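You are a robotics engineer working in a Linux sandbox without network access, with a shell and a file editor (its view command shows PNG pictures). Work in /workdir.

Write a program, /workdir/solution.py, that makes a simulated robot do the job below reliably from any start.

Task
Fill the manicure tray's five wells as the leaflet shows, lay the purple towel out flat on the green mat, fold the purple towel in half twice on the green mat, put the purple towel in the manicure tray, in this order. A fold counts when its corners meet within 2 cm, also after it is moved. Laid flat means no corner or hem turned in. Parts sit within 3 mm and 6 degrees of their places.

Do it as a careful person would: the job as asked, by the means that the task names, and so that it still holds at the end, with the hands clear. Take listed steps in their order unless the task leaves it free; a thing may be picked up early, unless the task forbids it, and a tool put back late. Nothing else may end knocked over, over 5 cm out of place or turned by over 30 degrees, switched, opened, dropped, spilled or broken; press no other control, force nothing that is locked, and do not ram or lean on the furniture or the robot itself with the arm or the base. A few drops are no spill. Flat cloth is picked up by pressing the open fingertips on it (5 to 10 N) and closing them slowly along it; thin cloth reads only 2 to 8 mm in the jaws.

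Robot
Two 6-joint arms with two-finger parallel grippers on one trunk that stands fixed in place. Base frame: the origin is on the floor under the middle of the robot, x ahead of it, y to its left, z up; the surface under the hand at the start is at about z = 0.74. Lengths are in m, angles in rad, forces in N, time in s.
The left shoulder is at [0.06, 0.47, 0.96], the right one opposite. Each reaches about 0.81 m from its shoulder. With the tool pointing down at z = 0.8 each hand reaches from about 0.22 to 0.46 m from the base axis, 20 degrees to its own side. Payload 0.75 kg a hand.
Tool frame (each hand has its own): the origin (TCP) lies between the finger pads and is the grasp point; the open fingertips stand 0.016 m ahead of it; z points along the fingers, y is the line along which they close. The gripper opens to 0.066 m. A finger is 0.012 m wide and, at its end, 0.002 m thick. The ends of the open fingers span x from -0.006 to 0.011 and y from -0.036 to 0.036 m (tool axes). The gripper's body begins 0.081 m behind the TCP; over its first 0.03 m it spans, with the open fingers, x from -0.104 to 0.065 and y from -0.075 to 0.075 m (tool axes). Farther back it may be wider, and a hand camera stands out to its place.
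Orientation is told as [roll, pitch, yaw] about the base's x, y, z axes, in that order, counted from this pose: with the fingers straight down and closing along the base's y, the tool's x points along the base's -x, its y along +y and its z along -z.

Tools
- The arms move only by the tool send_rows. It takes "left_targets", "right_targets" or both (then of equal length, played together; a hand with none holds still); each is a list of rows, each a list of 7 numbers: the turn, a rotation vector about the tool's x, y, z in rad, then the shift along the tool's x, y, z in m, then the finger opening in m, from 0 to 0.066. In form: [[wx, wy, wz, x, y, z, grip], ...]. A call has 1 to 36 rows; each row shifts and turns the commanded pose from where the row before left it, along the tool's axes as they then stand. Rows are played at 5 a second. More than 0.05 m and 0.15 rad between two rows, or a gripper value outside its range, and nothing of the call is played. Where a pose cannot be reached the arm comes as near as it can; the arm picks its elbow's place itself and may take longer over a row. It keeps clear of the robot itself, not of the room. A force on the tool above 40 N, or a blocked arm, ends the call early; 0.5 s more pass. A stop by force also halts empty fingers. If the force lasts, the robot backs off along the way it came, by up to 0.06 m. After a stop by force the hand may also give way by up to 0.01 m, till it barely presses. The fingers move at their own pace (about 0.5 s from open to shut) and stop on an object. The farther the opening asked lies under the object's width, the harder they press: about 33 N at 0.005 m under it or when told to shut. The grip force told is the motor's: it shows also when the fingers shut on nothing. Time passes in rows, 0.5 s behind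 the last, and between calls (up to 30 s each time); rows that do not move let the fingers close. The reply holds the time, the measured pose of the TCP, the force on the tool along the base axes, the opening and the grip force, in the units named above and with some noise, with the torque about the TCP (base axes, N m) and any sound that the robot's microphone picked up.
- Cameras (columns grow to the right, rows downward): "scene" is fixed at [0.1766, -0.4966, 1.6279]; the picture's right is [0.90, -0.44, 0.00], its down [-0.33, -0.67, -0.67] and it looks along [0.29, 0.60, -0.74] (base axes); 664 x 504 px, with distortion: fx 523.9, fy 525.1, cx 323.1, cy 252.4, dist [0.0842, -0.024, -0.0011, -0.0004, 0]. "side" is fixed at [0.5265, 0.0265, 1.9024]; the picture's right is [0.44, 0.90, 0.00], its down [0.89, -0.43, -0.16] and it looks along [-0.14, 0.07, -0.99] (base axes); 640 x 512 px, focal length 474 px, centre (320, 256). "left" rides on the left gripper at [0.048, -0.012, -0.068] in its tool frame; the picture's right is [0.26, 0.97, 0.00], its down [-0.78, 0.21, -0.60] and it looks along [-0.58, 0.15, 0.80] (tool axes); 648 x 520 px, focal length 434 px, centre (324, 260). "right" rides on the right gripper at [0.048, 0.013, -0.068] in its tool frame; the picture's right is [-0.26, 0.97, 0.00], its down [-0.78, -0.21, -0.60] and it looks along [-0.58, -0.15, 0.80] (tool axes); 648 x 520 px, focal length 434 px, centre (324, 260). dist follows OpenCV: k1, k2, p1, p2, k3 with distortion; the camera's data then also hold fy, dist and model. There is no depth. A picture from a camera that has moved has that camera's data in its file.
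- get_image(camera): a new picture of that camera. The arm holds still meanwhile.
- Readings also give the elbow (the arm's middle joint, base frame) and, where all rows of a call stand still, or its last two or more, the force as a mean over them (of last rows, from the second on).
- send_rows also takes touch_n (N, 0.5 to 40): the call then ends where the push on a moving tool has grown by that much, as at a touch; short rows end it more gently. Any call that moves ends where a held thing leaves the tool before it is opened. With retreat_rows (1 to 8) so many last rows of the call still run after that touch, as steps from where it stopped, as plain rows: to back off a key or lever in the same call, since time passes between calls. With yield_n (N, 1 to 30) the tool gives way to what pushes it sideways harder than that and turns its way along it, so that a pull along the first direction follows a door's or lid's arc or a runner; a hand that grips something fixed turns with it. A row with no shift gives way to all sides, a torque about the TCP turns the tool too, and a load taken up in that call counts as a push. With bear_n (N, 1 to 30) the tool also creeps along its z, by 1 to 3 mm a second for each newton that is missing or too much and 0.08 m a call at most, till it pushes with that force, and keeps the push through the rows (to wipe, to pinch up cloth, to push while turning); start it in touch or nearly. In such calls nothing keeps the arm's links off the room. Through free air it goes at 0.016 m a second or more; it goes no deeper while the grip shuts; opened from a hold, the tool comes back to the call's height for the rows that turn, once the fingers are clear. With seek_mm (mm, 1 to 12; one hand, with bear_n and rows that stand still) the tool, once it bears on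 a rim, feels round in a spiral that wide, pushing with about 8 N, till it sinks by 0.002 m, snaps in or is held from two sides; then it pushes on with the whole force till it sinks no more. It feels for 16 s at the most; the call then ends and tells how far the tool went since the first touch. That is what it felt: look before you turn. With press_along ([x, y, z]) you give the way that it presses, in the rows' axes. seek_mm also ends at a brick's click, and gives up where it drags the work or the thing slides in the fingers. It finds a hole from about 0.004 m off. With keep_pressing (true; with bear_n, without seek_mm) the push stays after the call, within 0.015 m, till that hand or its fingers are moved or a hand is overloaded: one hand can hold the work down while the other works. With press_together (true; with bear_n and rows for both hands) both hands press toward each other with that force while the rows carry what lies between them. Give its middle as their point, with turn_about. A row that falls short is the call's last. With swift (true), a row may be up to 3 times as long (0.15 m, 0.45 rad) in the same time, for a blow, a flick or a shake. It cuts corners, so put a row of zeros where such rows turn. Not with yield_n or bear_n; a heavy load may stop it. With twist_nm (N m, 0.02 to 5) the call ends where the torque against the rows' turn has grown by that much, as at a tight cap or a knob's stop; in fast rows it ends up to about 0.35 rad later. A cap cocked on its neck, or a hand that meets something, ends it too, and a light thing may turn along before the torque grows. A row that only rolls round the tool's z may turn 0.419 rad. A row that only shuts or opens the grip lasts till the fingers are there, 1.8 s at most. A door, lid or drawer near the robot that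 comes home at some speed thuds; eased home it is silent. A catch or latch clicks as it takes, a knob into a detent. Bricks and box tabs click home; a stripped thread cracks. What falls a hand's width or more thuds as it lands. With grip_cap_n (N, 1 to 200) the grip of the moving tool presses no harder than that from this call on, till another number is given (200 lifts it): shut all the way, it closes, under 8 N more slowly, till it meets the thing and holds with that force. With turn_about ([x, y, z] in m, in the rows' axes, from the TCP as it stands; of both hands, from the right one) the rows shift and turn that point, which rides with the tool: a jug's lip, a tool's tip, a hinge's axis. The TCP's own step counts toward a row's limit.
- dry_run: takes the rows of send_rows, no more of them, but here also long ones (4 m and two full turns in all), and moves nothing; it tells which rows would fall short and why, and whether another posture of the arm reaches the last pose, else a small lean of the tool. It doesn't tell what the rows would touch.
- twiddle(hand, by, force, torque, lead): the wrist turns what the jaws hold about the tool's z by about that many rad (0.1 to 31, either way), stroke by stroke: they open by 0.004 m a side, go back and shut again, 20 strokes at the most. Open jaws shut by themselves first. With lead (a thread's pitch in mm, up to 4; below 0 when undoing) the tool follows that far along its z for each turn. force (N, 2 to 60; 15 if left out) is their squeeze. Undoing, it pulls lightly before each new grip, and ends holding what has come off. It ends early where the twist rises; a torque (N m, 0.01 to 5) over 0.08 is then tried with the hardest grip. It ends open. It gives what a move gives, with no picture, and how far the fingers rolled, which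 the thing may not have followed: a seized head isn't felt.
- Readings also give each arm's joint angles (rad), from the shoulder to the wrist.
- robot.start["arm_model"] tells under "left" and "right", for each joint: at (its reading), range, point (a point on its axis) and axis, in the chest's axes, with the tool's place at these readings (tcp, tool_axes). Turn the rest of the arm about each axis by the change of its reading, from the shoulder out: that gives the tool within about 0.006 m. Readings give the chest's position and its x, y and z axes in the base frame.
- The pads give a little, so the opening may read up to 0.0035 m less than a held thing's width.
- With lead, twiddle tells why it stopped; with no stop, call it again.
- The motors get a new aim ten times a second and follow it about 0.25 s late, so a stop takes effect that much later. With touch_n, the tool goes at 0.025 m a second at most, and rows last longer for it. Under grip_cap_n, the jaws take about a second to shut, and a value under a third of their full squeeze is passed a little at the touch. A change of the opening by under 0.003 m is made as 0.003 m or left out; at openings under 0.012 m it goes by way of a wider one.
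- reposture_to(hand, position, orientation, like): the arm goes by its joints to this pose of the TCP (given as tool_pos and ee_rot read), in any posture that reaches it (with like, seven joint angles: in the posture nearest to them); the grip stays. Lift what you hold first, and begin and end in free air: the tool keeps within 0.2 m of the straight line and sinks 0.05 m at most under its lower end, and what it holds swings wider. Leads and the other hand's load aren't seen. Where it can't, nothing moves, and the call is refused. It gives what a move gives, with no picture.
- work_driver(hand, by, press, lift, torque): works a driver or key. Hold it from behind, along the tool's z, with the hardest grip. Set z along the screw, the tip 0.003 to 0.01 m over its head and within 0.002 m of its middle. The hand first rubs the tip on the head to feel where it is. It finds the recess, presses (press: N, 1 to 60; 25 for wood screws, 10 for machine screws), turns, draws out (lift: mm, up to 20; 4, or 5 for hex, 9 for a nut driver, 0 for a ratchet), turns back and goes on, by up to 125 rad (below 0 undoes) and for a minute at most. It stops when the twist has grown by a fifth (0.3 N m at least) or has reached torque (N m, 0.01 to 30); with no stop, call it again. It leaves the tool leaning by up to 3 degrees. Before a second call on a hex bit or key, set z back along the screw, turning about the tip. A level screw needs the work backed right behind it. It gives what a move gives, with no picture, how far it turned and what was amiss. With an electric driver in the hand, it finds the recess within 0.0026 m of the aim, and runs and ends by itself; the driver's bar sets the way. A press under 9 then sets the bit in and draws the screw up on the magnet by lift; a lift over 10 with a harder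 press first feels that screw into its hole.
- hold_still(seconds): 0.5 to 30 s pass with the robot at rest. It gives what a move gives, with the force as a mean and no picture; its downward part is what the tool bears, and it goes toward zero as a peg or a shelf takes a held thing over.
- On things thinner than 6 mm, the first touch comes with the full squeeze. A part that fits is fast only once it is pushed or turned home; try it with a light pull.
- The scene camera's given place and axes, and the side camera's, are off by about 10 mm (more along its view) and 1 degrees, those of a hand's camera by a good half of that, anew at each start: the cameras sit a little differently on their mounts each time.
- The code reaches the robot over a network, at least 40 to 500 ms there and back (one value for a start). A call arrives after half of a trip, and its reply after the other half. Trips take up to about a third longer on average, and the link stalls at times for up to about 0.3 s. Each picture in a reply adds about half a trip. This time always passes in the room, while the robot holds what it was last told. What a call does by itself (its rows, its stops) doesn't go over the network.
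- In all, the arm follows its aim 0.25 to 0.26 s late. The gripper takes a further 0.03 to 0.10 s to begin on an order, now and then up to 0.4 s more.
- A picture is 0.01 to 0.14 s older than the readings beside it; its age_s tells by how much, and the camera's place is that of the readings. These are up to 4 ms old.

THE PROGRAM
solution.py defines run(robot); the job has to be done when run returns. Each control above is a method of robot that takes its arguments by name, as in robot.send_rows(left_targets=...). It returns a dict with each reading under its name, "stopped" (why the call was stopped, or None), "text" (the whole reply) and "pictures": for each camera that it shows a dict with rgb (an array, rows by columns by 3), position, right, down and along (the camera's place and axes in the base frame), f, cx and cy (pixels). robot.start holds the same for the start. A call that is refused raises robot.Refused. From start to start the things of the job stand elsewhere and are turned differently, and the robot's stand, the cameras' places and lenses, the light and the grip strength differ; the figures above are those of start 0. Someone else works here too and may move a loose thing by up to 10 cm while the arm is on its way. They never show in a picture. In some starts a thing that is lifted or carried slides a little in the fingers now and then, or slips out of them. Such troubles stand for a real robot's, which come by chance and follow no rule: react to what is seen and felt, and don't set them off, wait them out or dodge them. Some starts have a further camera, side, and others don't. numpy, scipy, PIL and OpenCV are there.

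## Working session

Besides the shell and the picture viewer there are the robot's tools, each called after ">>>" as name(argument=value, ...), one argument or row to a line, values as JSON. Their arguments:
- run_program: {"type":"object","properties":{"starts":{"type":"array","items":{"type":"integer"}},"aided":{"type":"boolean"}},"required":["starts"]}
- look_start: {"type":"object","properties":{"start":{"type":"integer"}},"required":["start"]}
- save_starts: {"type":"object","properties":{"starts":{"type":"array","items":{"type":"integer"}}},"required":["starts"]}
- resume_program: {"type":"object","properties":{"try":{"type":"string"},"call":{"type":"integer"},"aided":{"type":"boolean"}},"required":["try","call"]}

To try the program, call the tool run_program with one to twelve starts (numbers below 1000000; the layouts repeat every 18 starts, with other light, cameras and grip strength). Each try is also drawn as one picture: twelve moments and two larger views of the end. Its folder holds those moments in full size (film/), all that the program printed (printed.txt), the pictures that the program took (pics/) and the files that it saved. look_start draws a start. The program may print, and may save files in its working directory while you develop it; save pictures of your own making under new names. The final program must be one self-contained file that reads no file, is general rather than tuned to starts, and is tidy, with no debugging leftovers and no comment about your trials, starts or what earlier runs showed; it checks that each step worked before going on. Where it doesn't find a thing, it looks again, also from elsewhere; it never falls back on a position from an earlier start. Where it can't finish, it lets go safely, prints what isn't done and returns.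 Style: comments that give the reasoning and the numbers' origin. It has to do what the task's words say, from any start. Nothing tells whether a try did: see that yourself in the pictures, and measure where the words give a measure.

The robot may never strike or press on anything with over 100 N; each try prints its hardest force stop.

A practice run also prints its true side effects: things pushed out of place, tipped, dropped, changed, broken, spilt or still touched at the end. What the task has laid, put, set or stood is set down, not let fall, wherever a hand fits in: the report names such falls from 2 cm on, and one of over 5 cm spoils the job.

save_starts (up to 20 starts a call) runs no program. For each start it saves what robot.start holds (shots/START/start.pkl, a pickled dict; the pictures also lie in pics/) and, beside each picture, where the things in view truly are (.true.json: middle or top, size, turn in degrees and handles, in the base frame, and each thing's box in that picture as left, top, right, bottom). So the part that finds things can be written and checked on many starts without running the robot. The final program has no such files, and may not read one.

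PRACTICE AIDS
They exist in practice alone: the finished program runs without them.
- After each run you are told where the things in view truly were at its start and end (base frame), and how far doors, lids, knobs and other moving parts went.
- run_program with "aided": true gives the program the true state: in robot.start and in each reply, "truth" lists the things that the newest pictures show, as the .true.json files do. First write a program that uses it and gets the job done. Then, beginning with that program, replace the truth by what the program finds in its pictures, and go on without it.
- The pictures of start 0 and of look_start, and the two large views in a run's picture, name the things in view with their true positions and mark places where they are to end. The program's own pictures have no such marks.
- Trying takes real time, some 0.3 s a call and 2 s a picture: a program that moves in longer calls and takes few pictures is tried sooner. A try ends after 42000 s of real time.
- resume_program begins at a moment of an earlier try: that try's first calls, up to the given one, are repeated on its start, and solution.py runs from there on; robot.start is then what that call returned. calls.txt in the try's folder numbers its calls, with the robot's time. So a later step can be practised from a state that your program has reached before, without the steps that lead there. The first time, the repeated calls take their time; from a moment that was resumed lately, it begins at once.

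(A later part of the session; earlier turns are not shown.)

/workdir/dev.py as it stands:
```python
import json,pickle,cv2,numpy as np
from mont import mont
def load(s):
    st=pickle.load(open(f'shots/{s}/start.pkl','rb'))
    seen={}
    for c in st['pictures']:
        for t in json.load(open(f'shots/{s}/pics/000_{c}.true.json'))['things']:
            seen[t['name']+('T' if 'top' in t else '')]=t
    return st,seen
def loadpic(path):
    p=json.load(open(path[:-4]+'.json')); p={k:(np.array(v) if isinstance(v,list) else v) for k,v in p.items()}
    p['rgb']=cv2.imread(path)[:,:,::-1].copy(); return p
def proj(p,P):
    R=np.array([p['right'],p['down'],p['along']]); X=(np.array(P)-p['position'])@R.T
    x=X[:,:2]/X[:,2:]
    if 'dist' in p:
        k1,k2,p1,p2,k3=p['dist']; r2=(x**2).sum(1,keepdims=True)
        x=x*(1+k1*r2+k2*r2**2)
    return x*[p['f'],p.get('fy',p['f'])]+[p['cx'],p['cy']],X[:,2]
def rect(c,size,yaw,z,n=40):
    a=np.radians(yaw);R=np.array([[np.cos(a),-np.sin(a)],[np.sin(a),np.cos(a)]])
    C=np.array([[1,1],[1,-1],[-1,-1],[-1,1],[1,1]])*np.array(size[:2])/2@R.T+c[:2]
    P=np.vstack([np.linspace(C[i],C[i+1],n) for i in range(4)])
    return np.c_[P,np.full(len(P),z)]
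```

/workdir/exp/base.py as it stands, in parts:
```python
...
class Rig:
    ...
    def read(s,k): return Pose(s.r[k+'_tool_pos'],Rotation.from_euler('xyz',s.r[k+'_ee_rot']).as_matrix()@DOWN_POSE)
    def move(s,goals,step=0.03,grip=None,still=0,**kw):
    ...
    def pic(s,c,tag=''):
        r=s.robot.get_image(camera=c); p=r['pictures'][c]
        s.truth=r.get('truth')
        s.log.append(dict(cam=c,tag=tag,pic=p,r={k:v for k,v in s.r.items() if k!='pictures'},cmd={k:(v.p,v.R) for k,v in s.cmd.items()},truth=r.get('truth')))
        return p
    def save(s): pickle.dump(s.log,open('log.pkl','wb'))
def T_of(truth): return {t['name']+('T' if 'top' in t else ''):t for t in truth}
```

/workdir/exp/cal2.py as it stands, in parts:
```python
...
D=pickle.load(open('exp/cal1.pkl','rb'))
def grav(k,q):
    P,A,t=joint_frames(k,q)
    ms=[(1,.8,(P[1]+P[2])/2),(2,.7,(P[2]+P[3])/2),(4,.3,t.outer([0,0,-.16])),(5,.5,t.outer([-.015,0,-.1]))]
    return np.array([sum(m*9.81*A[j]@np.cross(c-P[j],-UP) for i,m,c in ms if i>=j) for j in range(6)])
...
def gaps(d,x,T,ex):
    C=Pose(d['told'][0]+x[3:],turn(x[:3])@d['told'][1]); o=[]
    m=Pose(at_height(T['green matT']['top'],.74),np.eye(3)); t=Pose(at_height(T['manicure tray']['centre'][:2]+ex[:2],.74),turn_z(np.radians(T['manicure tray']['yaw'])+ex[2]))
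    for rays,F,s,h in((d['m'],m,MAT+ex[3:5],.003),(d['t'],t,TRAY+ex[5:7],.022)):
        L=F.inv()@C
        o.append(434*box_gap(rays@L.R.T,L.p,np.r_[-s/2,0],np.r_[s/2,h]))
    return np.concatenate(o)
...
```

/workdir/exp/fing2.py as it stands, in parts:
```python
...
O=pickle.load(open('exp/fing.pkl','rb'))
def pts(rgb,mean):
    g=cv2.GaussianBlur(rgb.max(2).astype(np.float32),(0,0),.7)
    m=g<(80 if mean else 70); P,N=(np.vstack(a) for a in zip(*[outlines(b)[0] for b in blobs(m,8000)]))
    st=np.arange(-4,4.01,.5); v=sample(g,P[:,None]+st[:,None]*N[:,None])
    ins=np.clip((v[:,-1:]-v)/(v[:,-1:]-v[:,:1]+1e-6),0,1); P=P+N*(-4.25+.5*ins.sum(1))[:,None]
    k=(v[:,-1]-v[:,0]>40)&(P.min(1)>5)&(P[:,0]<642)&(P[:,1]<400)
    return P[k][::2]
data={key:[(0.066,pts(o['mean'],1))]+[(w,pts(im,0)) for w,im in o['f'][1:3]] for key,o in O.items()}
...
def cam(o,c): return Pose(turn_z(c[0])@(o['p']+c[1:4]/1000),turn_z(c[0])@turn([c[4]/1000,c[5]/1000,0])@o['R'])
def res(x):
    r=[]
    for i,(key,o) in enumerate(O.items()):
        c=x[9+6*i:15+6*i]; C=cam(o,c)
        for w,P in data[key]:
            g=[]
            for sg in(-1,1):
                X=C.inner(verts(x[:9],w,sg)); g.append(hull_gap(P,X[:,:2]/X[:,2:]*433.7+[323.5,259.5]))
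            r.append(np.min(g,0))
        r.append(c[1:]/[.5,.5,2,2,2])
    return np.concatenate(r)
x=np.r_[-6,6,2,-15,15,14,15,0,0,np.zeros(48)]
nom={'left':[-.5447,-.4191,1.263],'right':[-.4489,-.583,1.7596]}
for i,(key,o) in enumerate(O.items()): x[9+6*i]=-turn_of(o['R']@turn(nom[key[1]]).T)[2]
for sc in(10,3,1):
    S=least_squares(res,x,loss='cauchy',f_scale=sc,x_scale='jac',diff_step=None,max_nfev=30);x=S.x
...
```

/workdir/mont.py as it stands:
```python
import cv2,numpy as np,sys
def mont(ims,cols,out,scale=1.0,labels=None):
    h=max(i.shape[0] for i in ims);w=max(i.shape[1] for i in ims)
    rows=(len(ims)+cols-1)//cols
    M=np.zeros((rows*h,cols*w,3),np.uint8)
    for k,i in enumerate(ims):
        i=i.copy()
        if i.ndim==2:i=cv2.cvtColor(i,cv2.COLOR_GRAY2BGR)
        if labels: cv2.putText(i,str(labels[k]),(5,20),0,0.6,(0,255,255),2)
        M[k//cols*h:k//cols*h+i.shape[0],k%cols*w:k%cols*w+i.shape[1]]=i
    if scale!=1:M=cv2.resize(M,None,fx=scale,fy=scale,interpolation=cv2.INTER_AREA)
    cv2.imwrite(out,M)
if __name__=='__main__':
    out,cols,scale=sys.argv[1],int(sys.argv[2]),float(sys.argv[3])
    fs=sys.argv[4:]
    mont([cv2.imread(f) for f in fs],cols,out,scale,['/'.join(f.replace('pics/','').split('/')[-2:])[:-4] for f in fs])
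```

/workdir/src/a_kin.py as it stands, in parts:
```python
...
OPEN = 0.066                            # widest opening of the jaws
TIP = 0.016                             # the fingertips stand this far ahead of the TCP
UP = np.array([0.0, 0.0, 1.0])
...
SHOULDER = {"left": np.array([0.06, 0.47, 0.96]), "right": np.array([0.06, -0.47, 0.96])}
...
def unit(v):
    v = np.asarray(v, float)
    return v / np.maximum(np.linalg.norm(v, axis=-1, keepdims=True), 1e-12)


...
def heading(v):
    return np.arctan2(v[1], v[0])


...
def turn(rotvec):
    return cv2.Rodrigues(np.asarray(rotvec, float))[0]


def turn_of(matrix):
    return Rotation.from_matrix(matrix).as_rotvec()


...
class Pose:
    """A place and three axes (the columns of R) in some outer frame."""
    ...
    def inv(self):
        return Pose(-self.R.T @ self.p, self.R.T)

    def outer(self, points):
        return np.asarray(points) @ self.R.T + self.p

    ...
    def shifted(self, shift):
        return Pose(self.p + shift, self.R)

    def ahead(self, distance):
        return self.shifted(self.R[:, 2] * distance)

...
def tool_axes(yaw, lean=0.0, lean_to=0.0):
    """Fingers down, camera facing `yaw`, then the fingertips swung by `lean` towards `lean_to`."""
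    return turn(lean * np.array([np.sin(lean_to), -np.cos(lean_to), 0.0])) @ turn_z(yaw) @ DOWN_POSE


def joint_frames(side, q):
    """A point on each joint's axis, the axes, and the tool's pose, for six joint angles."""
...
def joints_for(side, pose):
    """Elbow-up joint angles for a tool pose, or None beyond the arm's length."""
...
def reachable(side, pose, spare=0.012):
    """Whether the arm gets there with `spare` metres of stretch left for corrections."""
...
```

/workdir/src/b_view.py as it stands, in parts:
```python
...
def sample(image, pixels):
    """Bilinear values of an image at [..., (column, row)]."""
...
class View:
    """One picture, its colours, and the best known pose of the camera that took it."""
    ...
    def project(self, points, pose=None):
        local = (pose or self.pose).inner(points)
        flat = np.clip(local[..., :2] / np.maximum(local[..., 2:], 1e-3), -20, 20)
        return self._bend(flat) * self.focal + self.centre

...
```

View /workdir/v/a.png

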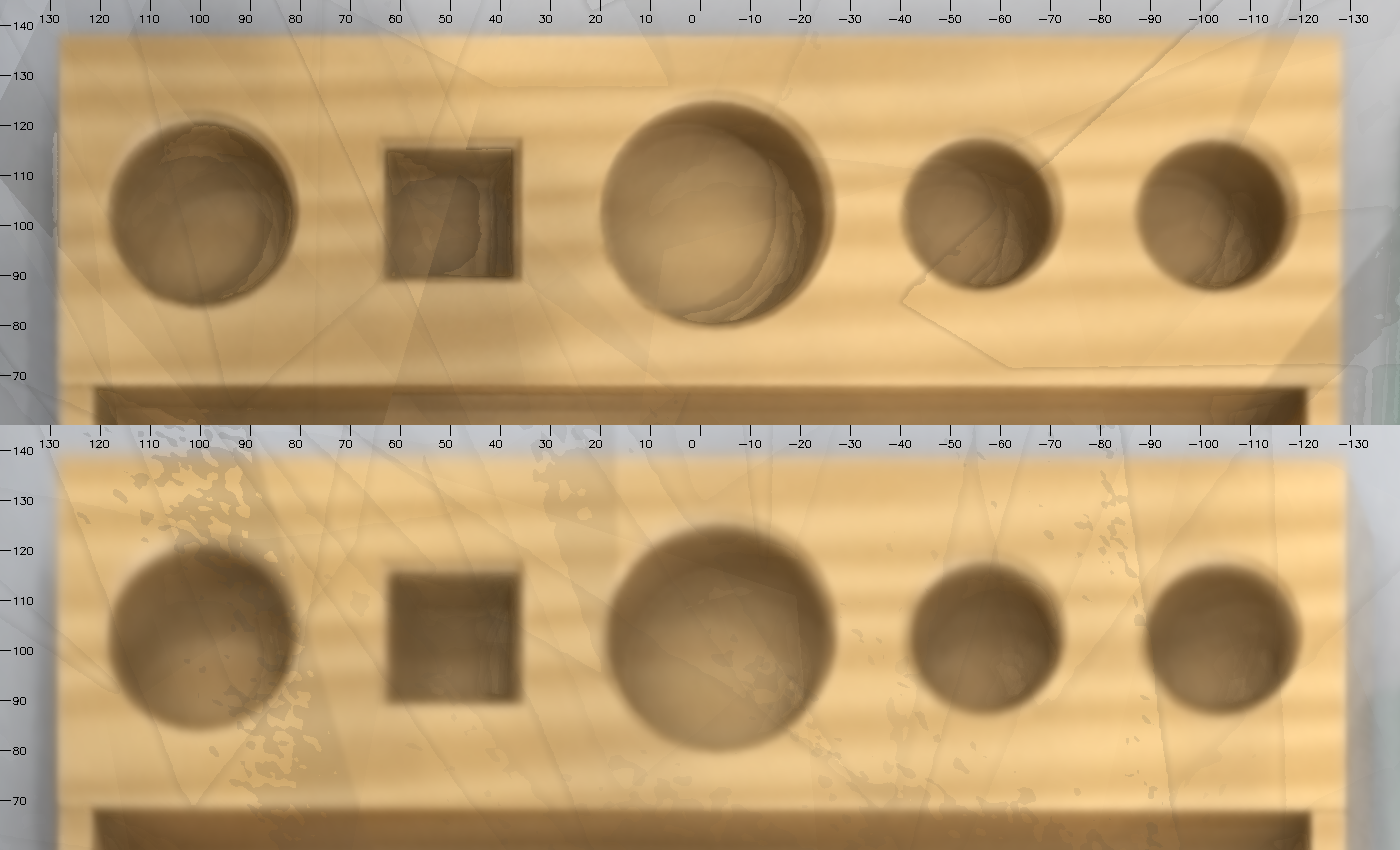

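```bash
cd /workdir; cat >> src/b_view.py <<'E'


def robust_fit(gaps, guess, spread, scales):
    """Gauss-Newton fit that holds each unknown near its guess and ignores outliers.

    `gaps` maps the unknowns to errors in pixels, `spread` is how far each unknown may be off,
    and `scales` gives, round by round, the error beyond which a point stops counting.
    """
    guess, spread = np.asarray(guess, float), np.asarray(spread, float)
    off = np.zeros(len(guess))
    for scale in scales:
        x = guess + off * spread
        errors = gaps(x)
        slopes = np.array([(gaps(x + step) - errors) / 1e-3 for step in np.diag(spread * 1e-3)])
        weighted = slopes / (1 + (errors / scale) ** 2) ** 2
        off -= np.linalg.solve(weighted @ slopes.T + np.eye(len(x)), weighted @ errors + off)
    x = guess + off * spread
    return x, gaps(x)
E
python3 - <<'E'
s=open('/workdir/exp/fing2.py').read()
s=s.replace("        r.append(c[1:]/[.5,.5,2,2,2])\n","").replace("return P[k][::2]","return P[k&((P[:,1]<(400 if mean else 260))&((abs(P[:,0]-324)<200)|bool(mean)))][::2]")
s=s[:s.index("for sc in(10,3,1)")]+'''
x,f=robust_fit(res,x,np.r_[[2]*9,[.02,1,1,2,3,3]*8],[20,10,6,4,3,2,2,1.5,1.5,1,1,1])
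print(x[:9]);print(x[9:].reshape(8,6));print(np.percentile(abs(f),[50,75,90]))
for i,(key,o) in enumerate(O.items()):
    C=cam(o,x[9+6*i:15+6*i]);print(key,C.p*1000,turn_of(C.R@turn(nom[key[1]]).T)*1000)
'''
open('/workdir/exp/fing2.py','w').write(s)
E
python3 exp/fing2.py
```

```text
[0.066, 0.0449, 0.0251, 0.0119, 0.0657]
[ -1.77   8.24   1.72 -14.13  15.    18.07  16.82   0.14   3.16]
[[ 0.06  0.12  0.71 -0.06  7.34 -2.39]
 [-0.07 -0.12 -1.21  2.   -8.29 -2.6 ]
 [-0.04  0.33  0.05 -0.47 -0.27 -0.96]
 [ 0.02 -0.13 -0.99  3.7  -7.25 -0.87]
 [ 0.07  0.17  0.5   2.62  5.8  -0.89]
 [ 0.04 -0.66 -0.87  1.69 -6.83 -0.65]
 [-0.03 -0.86  0.69 -1.38  6.62  2.73]
 [-0.06 -0.39 -1.4   4.92 -8.56 -2.12]]
[0.15 0.32 0.93]
(1, 'left') [ 45.93 -13.59 -67.63] [ 6.7   3.12 -1.22]
(1, 'right') [ 49.21  14.66 -72.38] [-13.49   1.07   2.42]
(2, 'left') [ 43.14  -3.71 -55.97] [0.63 6.11 3.27]
(2, 'right') [ 51.23  13.3  -66.72] [-10.69  10.92   0.72]
(4, 'left') [ 51.67 -11.12 -71.18] [8.25 0.33 3.18]
(4, 'right') [ 44.32  12.7  -61.38] [ 2.    5.79 -6.66]
(6, 'left') [ 55.57 -14.66 -74.71] [14.34 -0.9   8.12]
(6, 'right') [ 51.92  17.68 -71.62] [  2.29  -7.78 -14.36]
```

```bash
cd /workdir; cat > exp/lag.py <<'E'
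import sys; sys.path.insert(0,'.');sys.path.insert(0,'exp')
from cal2 import *
np.set_printoptions(precision=1)
for key in [(2,'left')]:
    k=key[1]
    for d in D[key][:16]:
        qc=joints_for(k,Pose(*d['cmd'])); P,A,t=joint_frames(k,d['q']); r=d['r']
        J=np.c_[np.cross(A,t.p-P),A]; tau=J@np.r_[r[k+'_contact_force'],r[k+'_torque']]
        print((qc-d['q'])*1000,'tau',tau,'g',grav(k,d['q']),(t.p-d['cmd'][0])*1000)
np.set_printoptions(precision=2)
for key in D:
    k=key[1];X=[];Y=[]
    for d in D[key]:
        qc=joints_for(k,Pose(*d['cmd'])); P,A,t=joint_frames(k,d['q']); r=d['r']
        J=np.c_[np.cross(A,t.p-P),A]; tau=J@np.r_[r[k+'_contact_force'],r[k+'_torque']]
        X.append([tau,grav(k,d['q']),np.ones(6)]);Y.append((qc-d['q'])*1000)
    X=np.array(X);Y=np.array(Y);o=[]
    for j in range(6):
        c=np.linalg.lstsq(X[:,:,j],Y[:,j],rcond=1e-6)[0];o.append(f'{c} {np.std(Y[:,j]):.1f}>{np.std(Y[:,j]-X[:,:,j]@c):.1f}')
    print(key,*o)
E
python3 exp/lag.py
```

```text
[-3.9 -9.2  6.2 -2.  -2.7 -2.5] tau [ 0.2 -0.6 -2.4 -0.  -1.1 -0.1] g [ 0.   5.2  3.1 -0.1  0.2 -0. ] [ 1.4 -1.7 -2.1]
[ 1.1  5.9 11.7 -7.  -6.6  5.3] tau [-0.1 -2.4 -2.   0.  -0.4  0. ] g [0.  6.4 3.3 0.1 0.1 0. ] [ 2.5 -1.   6.5]
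[  2.8 -17.7   6.1 -10.8  -3.3   1.6] tau [-0.3 -0.3 -3.8 -0.1 -2.5  0.1] g [0.  6.1 3.6 0.1 0.2 0. ] [ 1.4 -0.9 -7.1]
[  1.3 -22.5   7.8  -2.9  -8.8   1. ] tau [-0.3 -0.1 -2.6 -0.1 -2.4 -0. ] g [ 0.   7.5  3.5 -0.1  0.2 -0. ] [  0.9   0.1 -10.4]
[ 4.2  1.2  1.4 -3.  -5.   8.1] tau [-0.2 -0.1 -2.5 -0.1 -1.4  0. ] g [ 0.   3.9  3.1 -0.1  0.   0. ] [-0.2  0.9  0.7]
[  2.4   9.3 -20.4  -1.7   8.9   3.5] tau [ 0.1  2.7  5.2 -0.1  3.9 -0. ] g [ 0.   8.2  3.4 -0.1  0.1 -0. ] [-2.   1.  -0.9]
[  1.6 -13.9  -2.9  -9.   10.4  10. ] tau [-0.2 -0.2 -3.6 -0.1 -2.7 -0. ] g [ 0.   5.6  3.4 -0.1  0.   0. ] [ 2.7 -1.  -6.6]
[ 0.3  7.1  6.3 -4.  -4.3  2.6] tau [-0.3 -1.9 -1.7 -0.  -0.2  0. ] g [0.  6.4 3.3 0.  0.2 0. ] [ 1.3 -0.8  5.2]
[  0.1 -19.7  11.1  -3.    1.1   2.8] tau [ 0.1 -0.  -3.6 -0.  -3.   0. ] g [0.  6.4 3.4 0.  0.1 0. ] [ 3.1 -0.9 -5.6]
[  0.3 -18.9   6.   -9.    0.4   5.5] tau [ 0.3  0.  -3.5  0.1 -2.7 -0. ] g [ 0.   5.7  3.4 -0.   0.1  0. ] [ 2.1 -1.6 -6. ]
[ 1.5  7.5 -0.1 -3.9 -1.4  7.4] tau [-0.2 -0.4  0.7  0.1  0.8  0.1] g [ 0.   5.6  3.   0.  -0.   0. ] [ 0.1 -0.1  3.1]
[  6.4  -8.7  -7.4 -19.5   4.6  12.2] tau [-0.1  0.4 -2.  -0.  -1.3 -0.1] g [ 0.   4.   3.4 -0.1  0.2 -0. ] [-0.6 -0.6 -5.2]
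[  2.9  -9.5  -1.4 -17.2   1.6  15.9] tau [ 0.1 -0.1 -2.6  0.2 -1.2 -0.1] g [ 0.   2.7  3.4 -0.2  0.2 -0. ] [ 0.9 -0.8 -2.8]
[  7.6   5.5  -7.3 -10.    1.4   8.1] tau [-0.3  1.2  4.1 -0.3  2.5  0. ] g [ 0.   6.6  3.4 -0.   0.1  0. ] [-1.5  1.6  0.4]
[  1.6 -13.6   6.4  -6.5  -5.   -3.2] tau [-0.1 -0.3 -3.3  0.  -1.9 -0. ] g [ 0.   5.1  3.4 -0.1  0.2 -0. ] [ 1.  -0.4 -3.9]
[-1.1  1.  -0.7 -7.  -2.7 -3.5] tau [0.3 2.5 4.7 0.2 3.8 0. ] g [ 0.   8.4  3.3 -0.1 -0.  -0. ] [-0.5 -2.1  0.4]
(1, 'left') [-3.54  0.    4.34] 2.8>2.7 [ 0.35 -0.44 -6.06] 10.2>10.2 [ -1.86  12.95 -37.07] 6.2>3.6 [ -3.95 -20.07  -8.66] 5.5>5.3 [ -0.   -40.22  -6.69] 6.4>4.7 [39.75 70.44  7.41] 6.2>5.4
(1, 'right') [-3.71  0.   -2.78] 3.2>3.1 [-3.48  0.52 -6.06] 11.9>11.3 [ -1.68 -10.06  36.14] 6.2>4.3 [  7.22 -16.92   0.18] 4.7>4.5 [-0.45 -6.53 -5.59] 3.8>3.7 [-99.95 223.29  -3.48] 4.8>3.8
(2, 'left') [-4.88  0.    2.05] 2.5>2.3 [ -0.84   1.54 -14.6 ] 10.3>9.9 [-1.49 -9.28 31.21] 7.2>5.4 [-3.77 -3.59 -9.21] 6.1>6.1 [ 0.04  1.4  -1.3 ] 4.6>4.6 [-38.66  67.27   5.41] 5.8>5.7
(2, 'right') [-3.02  0.    2.39] 4.4>4.3 [ -1.4    2.03 -13.35] 8.8>8.3 [-1.99 -3.06  9.96] 8.5>5.8 [-17.04   9.71  -5.96] 6.6>6.0 [ -0.39 -19.01   1.03] 4.8>4.2 [ -39.53 -102.23    6.15] 7.1>6.7
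(4, 'left') [-5.54  0.    2.31] 3.5>3.2 [ -0.05   0.46 -12.45] 9.6>9.6 [-0.67 -0.74  8.99] 6.2>5.9 [-18.57 -26.01  -2.77] 5.5>4.6 [ -0.47 -32.96  -4.01] 5.6>4.6 [-44.37 265.25   3.22] 6.5>5.7
(4, 'right') [2.83 0.   2.57] 2.6>2.5 [-3.74  0.06 -0.79] 11.7>11.2 [-1.66 -1.91  7.59] 6.1>4.8 [-16.54 -15.05  -6.47] 6.6>6.3 [  0.05 -16.4   -4.8 ] 5.4>5.0 [15.63 33.28  5.97] 7.1>7.1
(6, 'left') [-6.87  0.    0.17] 3.7>3.3 [ -4.23   3.19 -24.48] 8.9>7.9 [-2.03 -9.88 35.19] 6.5>3.3 [ 5.31 -1.71 -9.21] 4.3>4.2 [ 1.3  12.15 -5.66] 3.6>3.2 [-67.57 207.45   5.28] 6.8>6.1
(6, 'right') [-4.69  0.    3.15] 3.3>2.9 [ 4.76 -1.27 -2.1 ] 13.5>12.7 [-3.01 -6.51 20.74] 10.8>5.9 [  7.45   2.56 -11.3 ] 5.6>5.5 [  0.63 -29.83   2.1 ] 5.9>4.7 [-35.54 -50.38   7.22] 7.4>6.9
```

```bash
cd /workdir; cat > exp/e2.py <<'E'
import time
def cam_pose(k,eye,target,up):
    M=Pose({'left':[.048,-.0135,-.0687],'right':[.0481,.0126,-.0674]}[k],turn({'left':[-.5447,-.4191,1.263],'right':[-.4489,-.583,1.7596]}[k]))
    z=unit(np.subtract(target,eye));x=unit(np.cross(up,z));C=Pose(eye,np.c_[x,np.cross(z,x),z])
    return C@M.inv()
def run(robot):
    g=Rig(robot); T=T_of(robot.start['truth']); np.set_printoptions(precision=1,suppress=True)
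    def st(tag,k='right'):
        print(tag,'t',g.r['t'],'real',round(time.time()-t0),'p',g.read(k).p*1000,'lag',(g.read(k).p-g.cmd[k].p)*1000,'F',g.r[k+'_contact_force'],'w',g.r[k+'_width'],g.r[k+'_finger_force'])
    t0=time.time()
    L=Pose([.36,.17,.97],tool_axes(-np.pi/2,.85,-np.pi/2)); print(reachable('left',L))
    for yaw in (0,np.pi/2,-np.pi/2+.3):
        g.move({'left':L,'right':Pose([.38,-.1,.93],tool_axes(yaw))} if yaw>=0 else {'right':Pose([.38,-.1,.93],tool_axes(0))},still=1)
        if yaw<0: g.move({'right':Pose([.38,-.1,.93],tool_axes(yaw))},still=1)
        g.pic('left','grip')
    c=np.array(T['purple towel']['own_corners'][3]); p=c+[.01,-.025,0]
    az=heading(p-SHOULDER['right']); R=tool_axes(az,.35,az); P=Pose([p[0],p[1],.743],R).ahead(-TIP); print(reachable('right',P))
    g.move({'left':Pose([.36,.3,1.0],L.R)})
    g.move({'right':P.shifted(UP*.15)},grip=.04); g.move({'right':P.shifted(UP*.04)});st('above');g.pic('right')
    for h in (.03,.02,.015,.01,.005,0,-.005,-.01,-.015):
        g.move({'right':P.shifted(UP*h)});st(h)
    g.pic('right')
    for w in (.03,.02,.01,0): g.move({'right':g.cmd['right']},grip=w);st('close')
    g.pic('right')
    g.move({'right':P.shifted(UP*.1)},step=.02);st('lift');g.pic('right');g.pic('scene');print(T_of(g.truth)['purple towel'])
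    Q=Pose([.45,-.03,1.3],tool_axes(az,1.0,az));print(reachable('right',Q))
    g.move({'right':Q},step=.03,still=5);st('up');g.pic('right');g.pic('left');g.pic('scene');print(T_of(g.truth)['purple towel'])
    g.move({'left':Pose([.33,.42,1.05],L.R)});g.pic('left')
    g.move({'right':Pose([.45,.12,1.22],tool_axes(1,1.2,1))},step=.03,still=3);st('over');g.pic('left');g.pic('scene')
    g.move({'right':Pose([.47,-.05,.95],tool_axes(1,.6,1))},step=.03);st('down')
    g.move({'right':Pose([.55,-.3,.8],tool_axes(1,.2,1))},step=.03);st('down');g.pic('left');g.pic('scene');g.pic('side');print(T_of(g.truth)['purple towel'])
    g.move({'right':g.cmd['right']},grip=OPEN,still=2);g.move({'right':Pose([.45,-.25,1.0],tool_axes(1,0,1))});g.pic('right');g.pic('side');print(T_of(g.truth)['purple towel']);st('end')
    g.save()
E
cat src/a_kin.py exp/base.py exp/e2.py > solution.py
```

```text
(no output)
```

>>> run_program(
  starts=[0],
  aided=true,
)

```text
start 0: the program ran to its end; ended at 55 s after 47 calls; force stops 0; side effects: none; picture: runs/004_start0/film.png
truly, at the start (base frame, m): manicure tray middle [0.509, 0.556, 0.751], turned 1.0 degrees; red polish bottle middle [0.284, 0.594, 0.775], turned -90.0 degrees; remover bottle middle [0.324, 0.476, 0.789], turned 83.0 degrees; cuticle cream jar middle [0.293, 0.659, 0.76], turned -99.0 degrees; pink polish bottle middle [0.36, -0.203, 0.775], turned -47.0 degrees; nail buffer block middle [0.399, -0.117, 0.785], turned -106.0 degrees; purple towel middle [0.526, -0.167, 0.762], its own corners [[0.409, -0.086, 0.764], [0.471, -0.21, 0.743], [0.602, -0.267, 0.743], [0.54, -0.022, 0.747]], 29% lying open; green mat top [0.461, 0.17, 0.743], turned 90.0 degrees; manicure tray top [0.478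, 0.555, 0.746], turned 91.0 degrees
truly, at the end (base frame, m): manicure tray middle [0.509, 0.556, 0.751], turned 1.0 degrees; red polish bottle middle [0.284, 0.594, 0.775], turned -90.0 degrees; remover bottle middle [0.324, 0.476, 0.789], turned 83.0 degrees; cuticle cream jar middle [0.293, 0.659, 0.76], turned -99.0 degrees; pink polish bottle middle [0.36, -0.203, 0.775], turned -47.0 degrees; nail buffer block middle [0.378, -0.149, 0.785], turned -158.0 degrees; purple towel middle [0.494, -0.133, 0.751], its own corners [[0.417, -0.179, 0.743], [0.523, -0.046, 0.746], [0.45, 0.016, 0.763], [0.494, -0.361, 0.781]], 46% lying open; green mat top [0.461, 0.17, 0.743], turned 90.0 degrees; manicure tray top [0.478, 0.555, 0.746], turned 91.0 degrees; white round bead middle [0.456, -0.44, 0.753], turned -90.0 degrees; gold flat bead middle [0.506, -0.44, 0.75], turned -90.0 degrees; black round bead middle [0.456, -0.49, 0.753], turned -90.0 degrees; purple round bead middle [0.406, -0.49, 0.753], turned -90.0 degrees; red round bead middle [0.506, -0.49, 0.753], turned -90.0 degrees; charm pin middle [0.476, -0.59, 0.813], turned -90.0 degrees; bag charm leaflet middle [0.715, -0.59, 0.873], turned -90.0 degrees
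[554.3 -46.1 765.1] lag [ 8.5  4.5 22.1] F [-8.9, -8.1, 14.9] w 0.0302 0.6
close t 33.5 real 48 p [556.1 -47.1 765.3] lag [10.3  3.5 22.3] F [-11.0, -9.7, 14.4] w 0.0204 0.4
close t 34.6 real 54 p [556.8 -47.3 765.4] lag [11.   3.3 22.4] F [1.3, -1.4, 11.8] w 0.0127 1.9
close t 36.0 real 59 p [557.5 -46.9 765.5] lag [11.7  3.7 22.5] F [-9.1, -9.3, 11.2] w 0.0043 33.4
lift t 37.8 real 66 p [542.9 -53.4 841. ] lag [ -2.9  -2.8 -17. ] F [1.4, 0.8, -5.1] w 0.0041 33.0
{'name': 'purple towel', 'centre': [0.523, -0.164, 0.766], 'corners': [[0.412, -0.085, 0.767], [0.511, -0.268, 0.756], [0.602, -0.267, 0.743], [0.593, -0.052, 0.779]], 'top_z': 0.833, 'own_corners': [[0.412, -0.085, 0.767], [0.471, -0.21, 0.743], [0.602, -0.267, 0.743], [0.551, -0.044, 0.82]], 'lies_open': 0.29}
False
{'right hand out of reach, approached as far as the arm can': 'row 16 (row 16: the arm is stretched; short by 0.023 m and 0.035 rad)'}
up t 41.7 real 80 p [ 456.5  -32.5 1271.6] lag [  6.5  -2.5 -28.4] F [0.2, -0.3, -0.5] w 0.0041 32.9
{'name': 'purple towel', 'centre': [0.468, -0.034, 1.021], 'corners': [[0.41, -0.073, 0.999], [0.475, -0.115, 0.805], [0.541, -0.02, 0.857], [0.411, 0.046, 0.912]], 'top_z': 1.274, 'own_corners': [[0.41, -0.073, 0.999], [0.481, -0.112, 0.794], [0.411, 0.046, 0.912], [0.474, -0.021, 1.261]], 'lies_open': 0.13}
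{'right hand out of reach, approached as far as the arm can': 'row 6 (row 6: the arm is stretched; short by 0.02 m and 0.035 rad)'}
over t 45.3 real 94 p [ 453.1   98.5 1203.7] lag [  3.1 -21.5 -16.3] F [-5.6, -7.9, -3.3] w 0.0041 32.7
down t 48.4 real 107 p [460.  -80.  945.9] lag [-10.  -30.   -4.1] F [0.5, 0.5, 1.7] w 0.0041 32.9
down t 51.1 real 117 p [ 522.3 -333.5  796.6] lag [-27.7 -33.5  -3.4] F [-9.7, -2.0, 1.6] w 0.0041 32.8
{'name': 'purple towel', 'centre': [0.495, -0.132, 0.753], 'corners': [[0.483, -0.342, 0.764], [0.509, -0.351, 0.781], [0.609, 0.026, 0.762], [0.447, 0.016, 0.752]], 'top_z': 0.789, 'own_corners': [[0.417, -0.18, 0.743], [0.523, -0.046, 0.746], [0.45, 0.016, 0.764], [0.524, -0.325, 0.774]], 'lies_open': 0.45}
{'name': 'purple towel', 'centre': [0.494, -0.133, 0.751], 'corners': [[0.464, -0.327, 0.746], [0.499, -0.365, 0.754], [0.609, 0.026, 0.762], [0.447, 0.016, 0.751]], 'top_z': 0.783, 'own_corners': [[0.417, -0.179, 0.743], [0.523, -0.046, 0.746], [0.45, 0.016, 0.763], [0.494, -0.361, 0.781]], 'lies_open': 0.46}
end t 55.2 real 129 p [ 432.9 -279.1  989.3] lag [-17.1 -29.1 -10.7] F [-0.5, 0.8, -5.1] w 0.0659 0.1
```

```bash
cd /workdir; head -c 2600 runs/004_start0/printed.txt;  python3 -c "
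from dev import *
L=pickle.load(open('runs/004_start0/log.pkl','rb'))
ims=[e['pic']['rgb'][:,:,::-1] for e in L]
mont([(255*(i/255.)**.6).astype(np.uint8) for i in ims[:3]],3,'v/a.png')
mont(ims[3:],4,'v/b.png',0.72,[e['cam'] for e in L[3:]])
"
```

```text
True
True
above t 20.0 real 13 p [548.6 -48.1 808.1] lag [ 2.8  2.5 10.1] F [1.5, 1.9, 3.2] w 0.04 0.0
0.03 t 20.9 real 14 p [548.9 -47.7 798.3] lag [ 3.1  2.9 10.3] F [0.5, 1.5, 2.7] w 0.04 0.1
0.02 t 21.6 real 14 p [548.6 -47.7 787.9] lag [2.8 2.9 9.9] F [2.4, 1.2, 3.0] w 0.04 0.1
0.015 t 22.4 real 15 p [548.5 -48.3 782.4] lag [2.7 2.3 9.4] F [2.0, 1.3, 4.0] w 0.04 0.1
0.01 t 23.1 real 15 p [547.7 -48.5 776.1] lag [1.9 2.1 8.1] F [3.5, 2.1, 3.2] w 0.04 0.0
0.005 t 23.9 real 16 p [547.4 -48.  771.4] lag [1.6 2.6 8.4] F [-1.1, -1.4, 3.2] w 0.04 0.1
0 t 24.6 real 18 p [546.7 -48.6 765.1] lag [0.9 2.  7.1] F [-11.3, -10.0, 5.6] w 0.04 0.1
-0.005 t 25.4 real 21 p [547.8 -47.7 764.9] lag [ 2.   2.9 11.9] F [-9.0, -8.0, 8.7] w 0.04 0.4
-0.01 t 26.1 real 23 p [549.5 -46.6 764.8] lag [ 3.7  4.  16.8] F [-8.9, -7.9, 11.1] w 0.04 0.5
-0.015 t 26.9 real 26 p [551.9 -44.9 764.6] lag [ 6.1  5.7 21.6] F [-10.8, -8.9, 14.8] w 0.04 0.3
close t 27.9 real 30 p [554.3 -46.1 765.1] lag [ 8.5  4.5 22.1] F [-8.9, -8.1, 14.9] w 0.0302 0.6
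close t 33.5 real 48 p [556.1 -47.1 765.3] lag [10.3  3.5 22.3] F [-11.0, -9.7, 14.4] w 0.0204 0.4
close t 34.6 real 54 p [556.8 -47.3 765.4] lag [11.   3.3 22.4] F [1.3, -1.4, 11.8] w 0.0127 1.9
close t 36.0 real 59 p [557.5 -46.9 765.5] lag [11.7  3.7 22.5] F [-9.1, -9.3, 11.2] w 0.0043 33.4
lift t 37.8 real 66 p [542.9 -53.4 841. ] lag [ -2.9  -2.8 -17. ] F [1.4, 0.8, -5.1] w 0.0041 33.0
{'name': 'purple towel', 'centre': [0.523, -0.164, 0.766], 'corners': [[0.412, -0.085, 0.767], [0.511, -0.268, 0.756], [0.602, -0.267, 0.743], [0.593, -0.052, 0.779]], 'top_z': 0.833, 'own_corners': [[0.412, -0.085, 0.767], [0.471, -0.21, 0.743], [0.602, -0.267, 0.743], [0.551, -0.044, 0.82]], 'lies_open': 0.29}
False
{'right hand out of reach, approached as far as the arm can': 'row 16 (row 16: the arm is stretched; short by 0.023 m and 0.035 rad)'}
up t 41.7 real 80 p [ 456.5  -32.5 1271.6] lag [  6.5  -2.5 -28.4] F [0.2, -0.3, -0.5] w 0.0041 32.9
{'name': 'purple towel', 'centre': [0.468, -0.034, 1.021], 'corners': [[0.41, -0.073, 0.999], [0.475, -0.115, 0.805], [0.541, -0.02, 0.857], [0.411, 0.046, 0.912]], 'top_z': 1.274, 'own_corners': [[0.41, -0.073, 0.999], [0.481, -0.112, 0.794], [0.411, 0.046, 0.912], [0.474, -0.021, 1.261]], 'lies_open': 0.13}
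{'right hand out of reach, approached as far as the arm can': 'row 6 (row 6: the arm is stretched; short by 0.02 m and 0.035 rad)'}
over t 45.3 real 94 p [ 453.1   98.5 1203.7] lag [  3.1 -21.5 -16.3] F [-5.6, -7.9, -3.3] w 0.0041 32.7
down t 48.4 real 107 p [460.  -80.  945.9] lag [-10.  -30.   -4.1] F [
```

View /workdir/v/b.png

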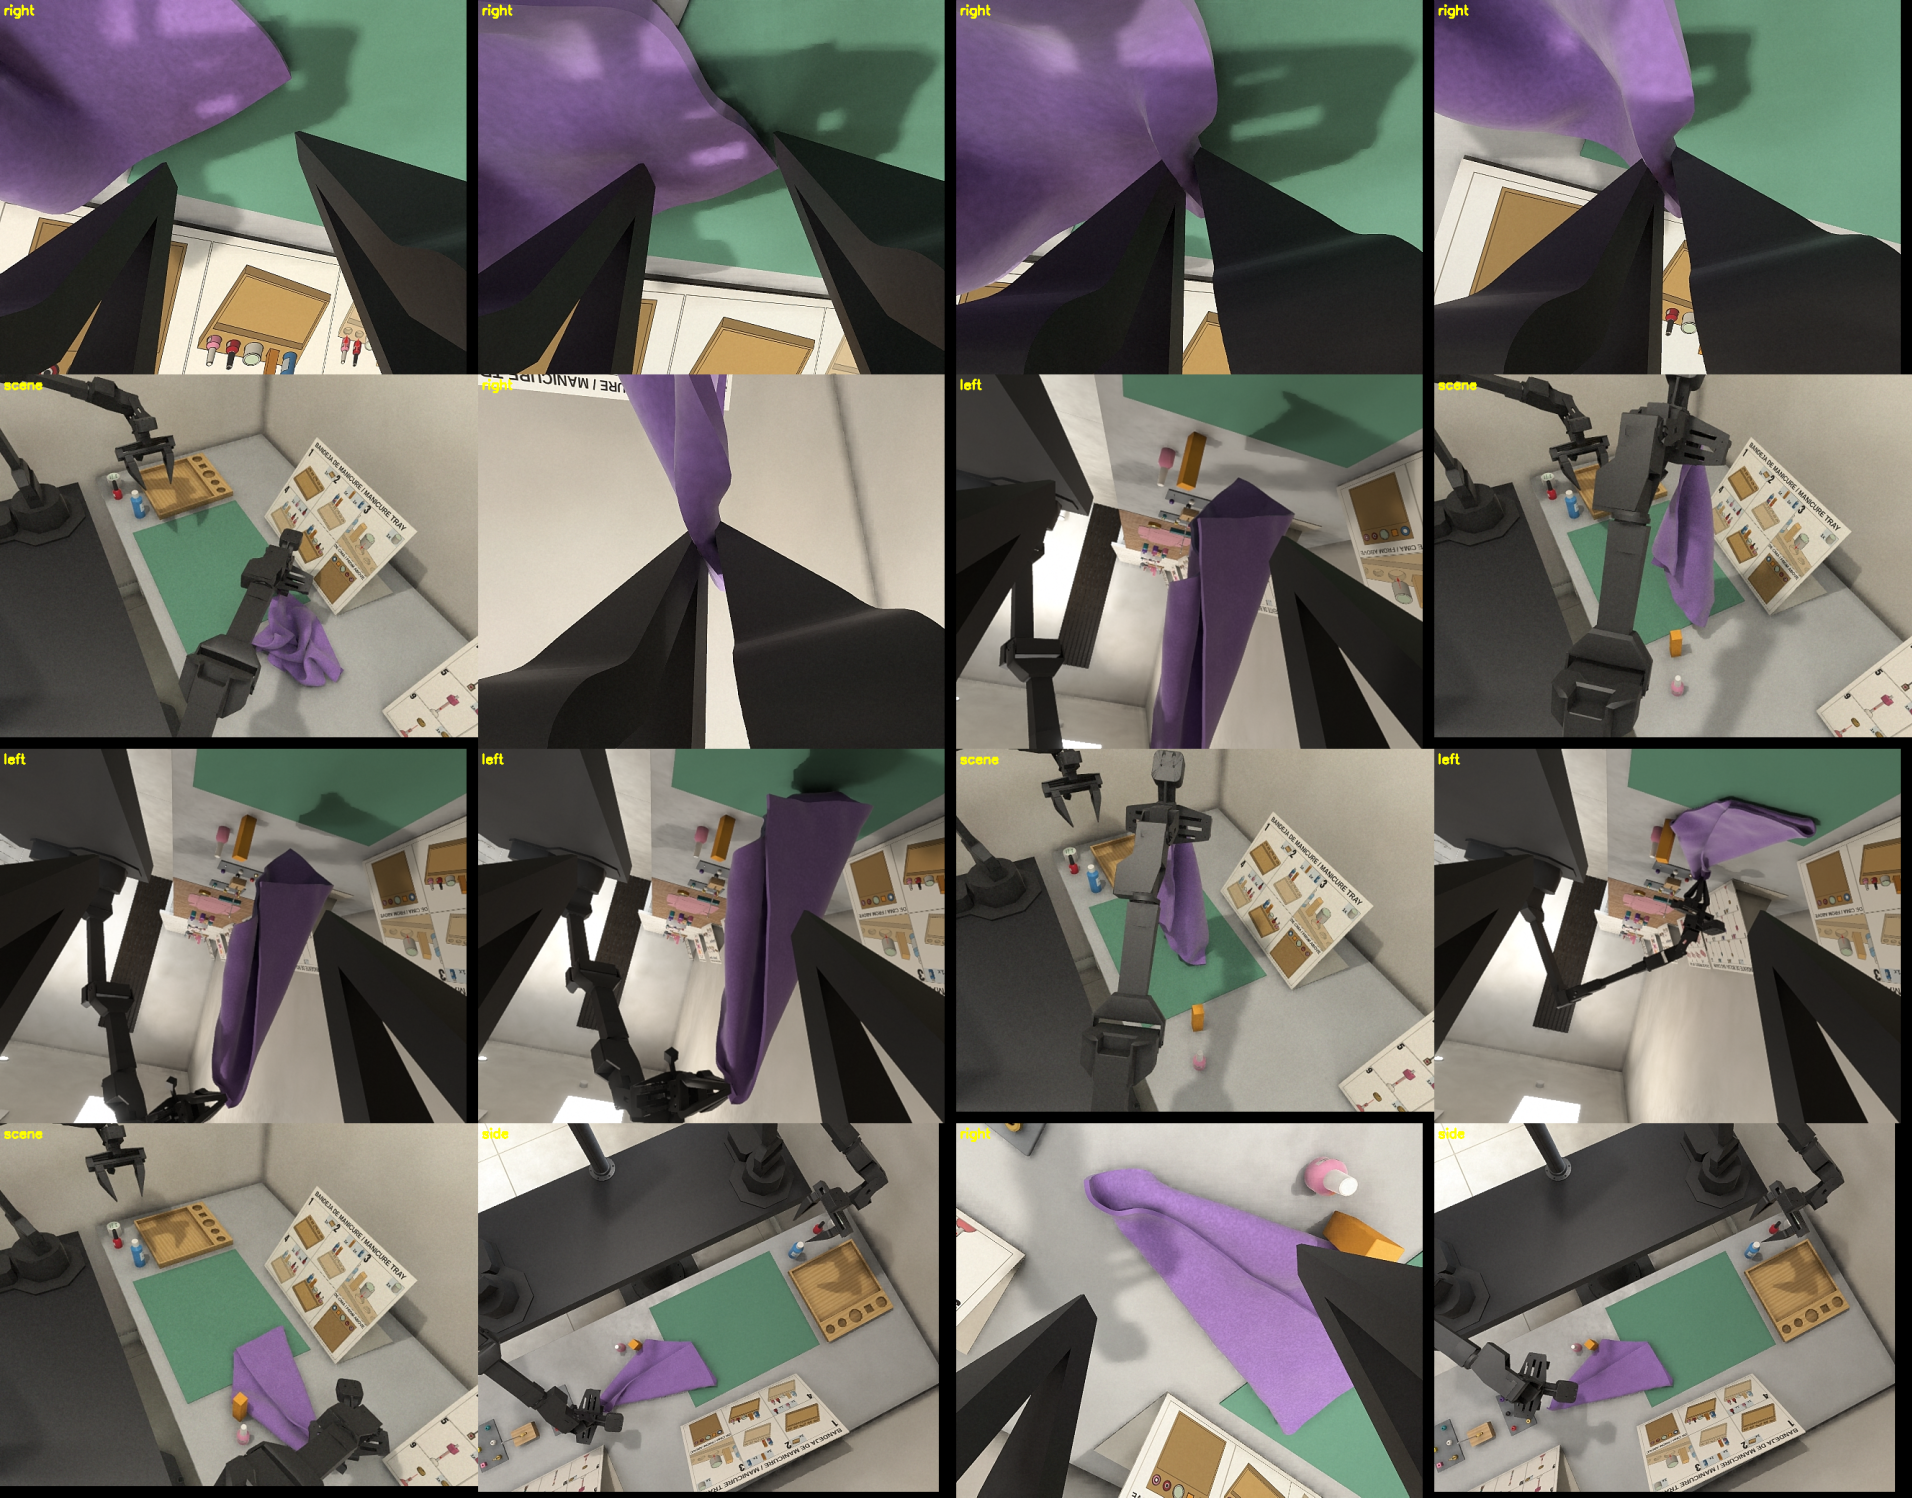

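```bash
cd /workdir; cat > exp/grip.py <<'E'
import sys; sys.path.insert(0,'.')
from dev import *
exec(open('src/a_kin.py').read()+open('src/b_view.py').read())
L=pickle.load(open('runs/004_start0/log.pkl','rb'));ims=[]
for e,ax in zip(L[:3],(0,1,1)):
    v=View('left',e['pic']);t=joint_frames('right',np.delete(e['r']['right_joint angles'],2))[2]
    A,Z=np.meshgrid(np.arange(-.15,.15,.0005),np.arange(-.25,.05,.0005));P=np.zeros(A.shape+(3,));P[...,ax]=A;P[...,2]=Z
    im=(255*np.clip(sample(v.rgb,v.project(t.outer(P))),0,1)**.55).astype(np.uint8)[:,:,::-1].copy()
    for a in range(-140,141,20): cv2.line(im,((a+150)*2,0),((a+150)*2,600),(0,200,200));cv2.putText(im,str(a),((a+150)*2,595),0,.35,(0,0,255))
    for a in range(-240,41,20): cv2.line(im,(0,(a+250)*2),(600,(a+250)*2),(0,200,200));cv2.putText(im,str(a),(0,(a+250)*2),0,.35,(0,0,255))
    ims.append(im)
mont(ims,3,'v/a.png')
E
python3 exp/grip.py
```

```text
(no output)
```

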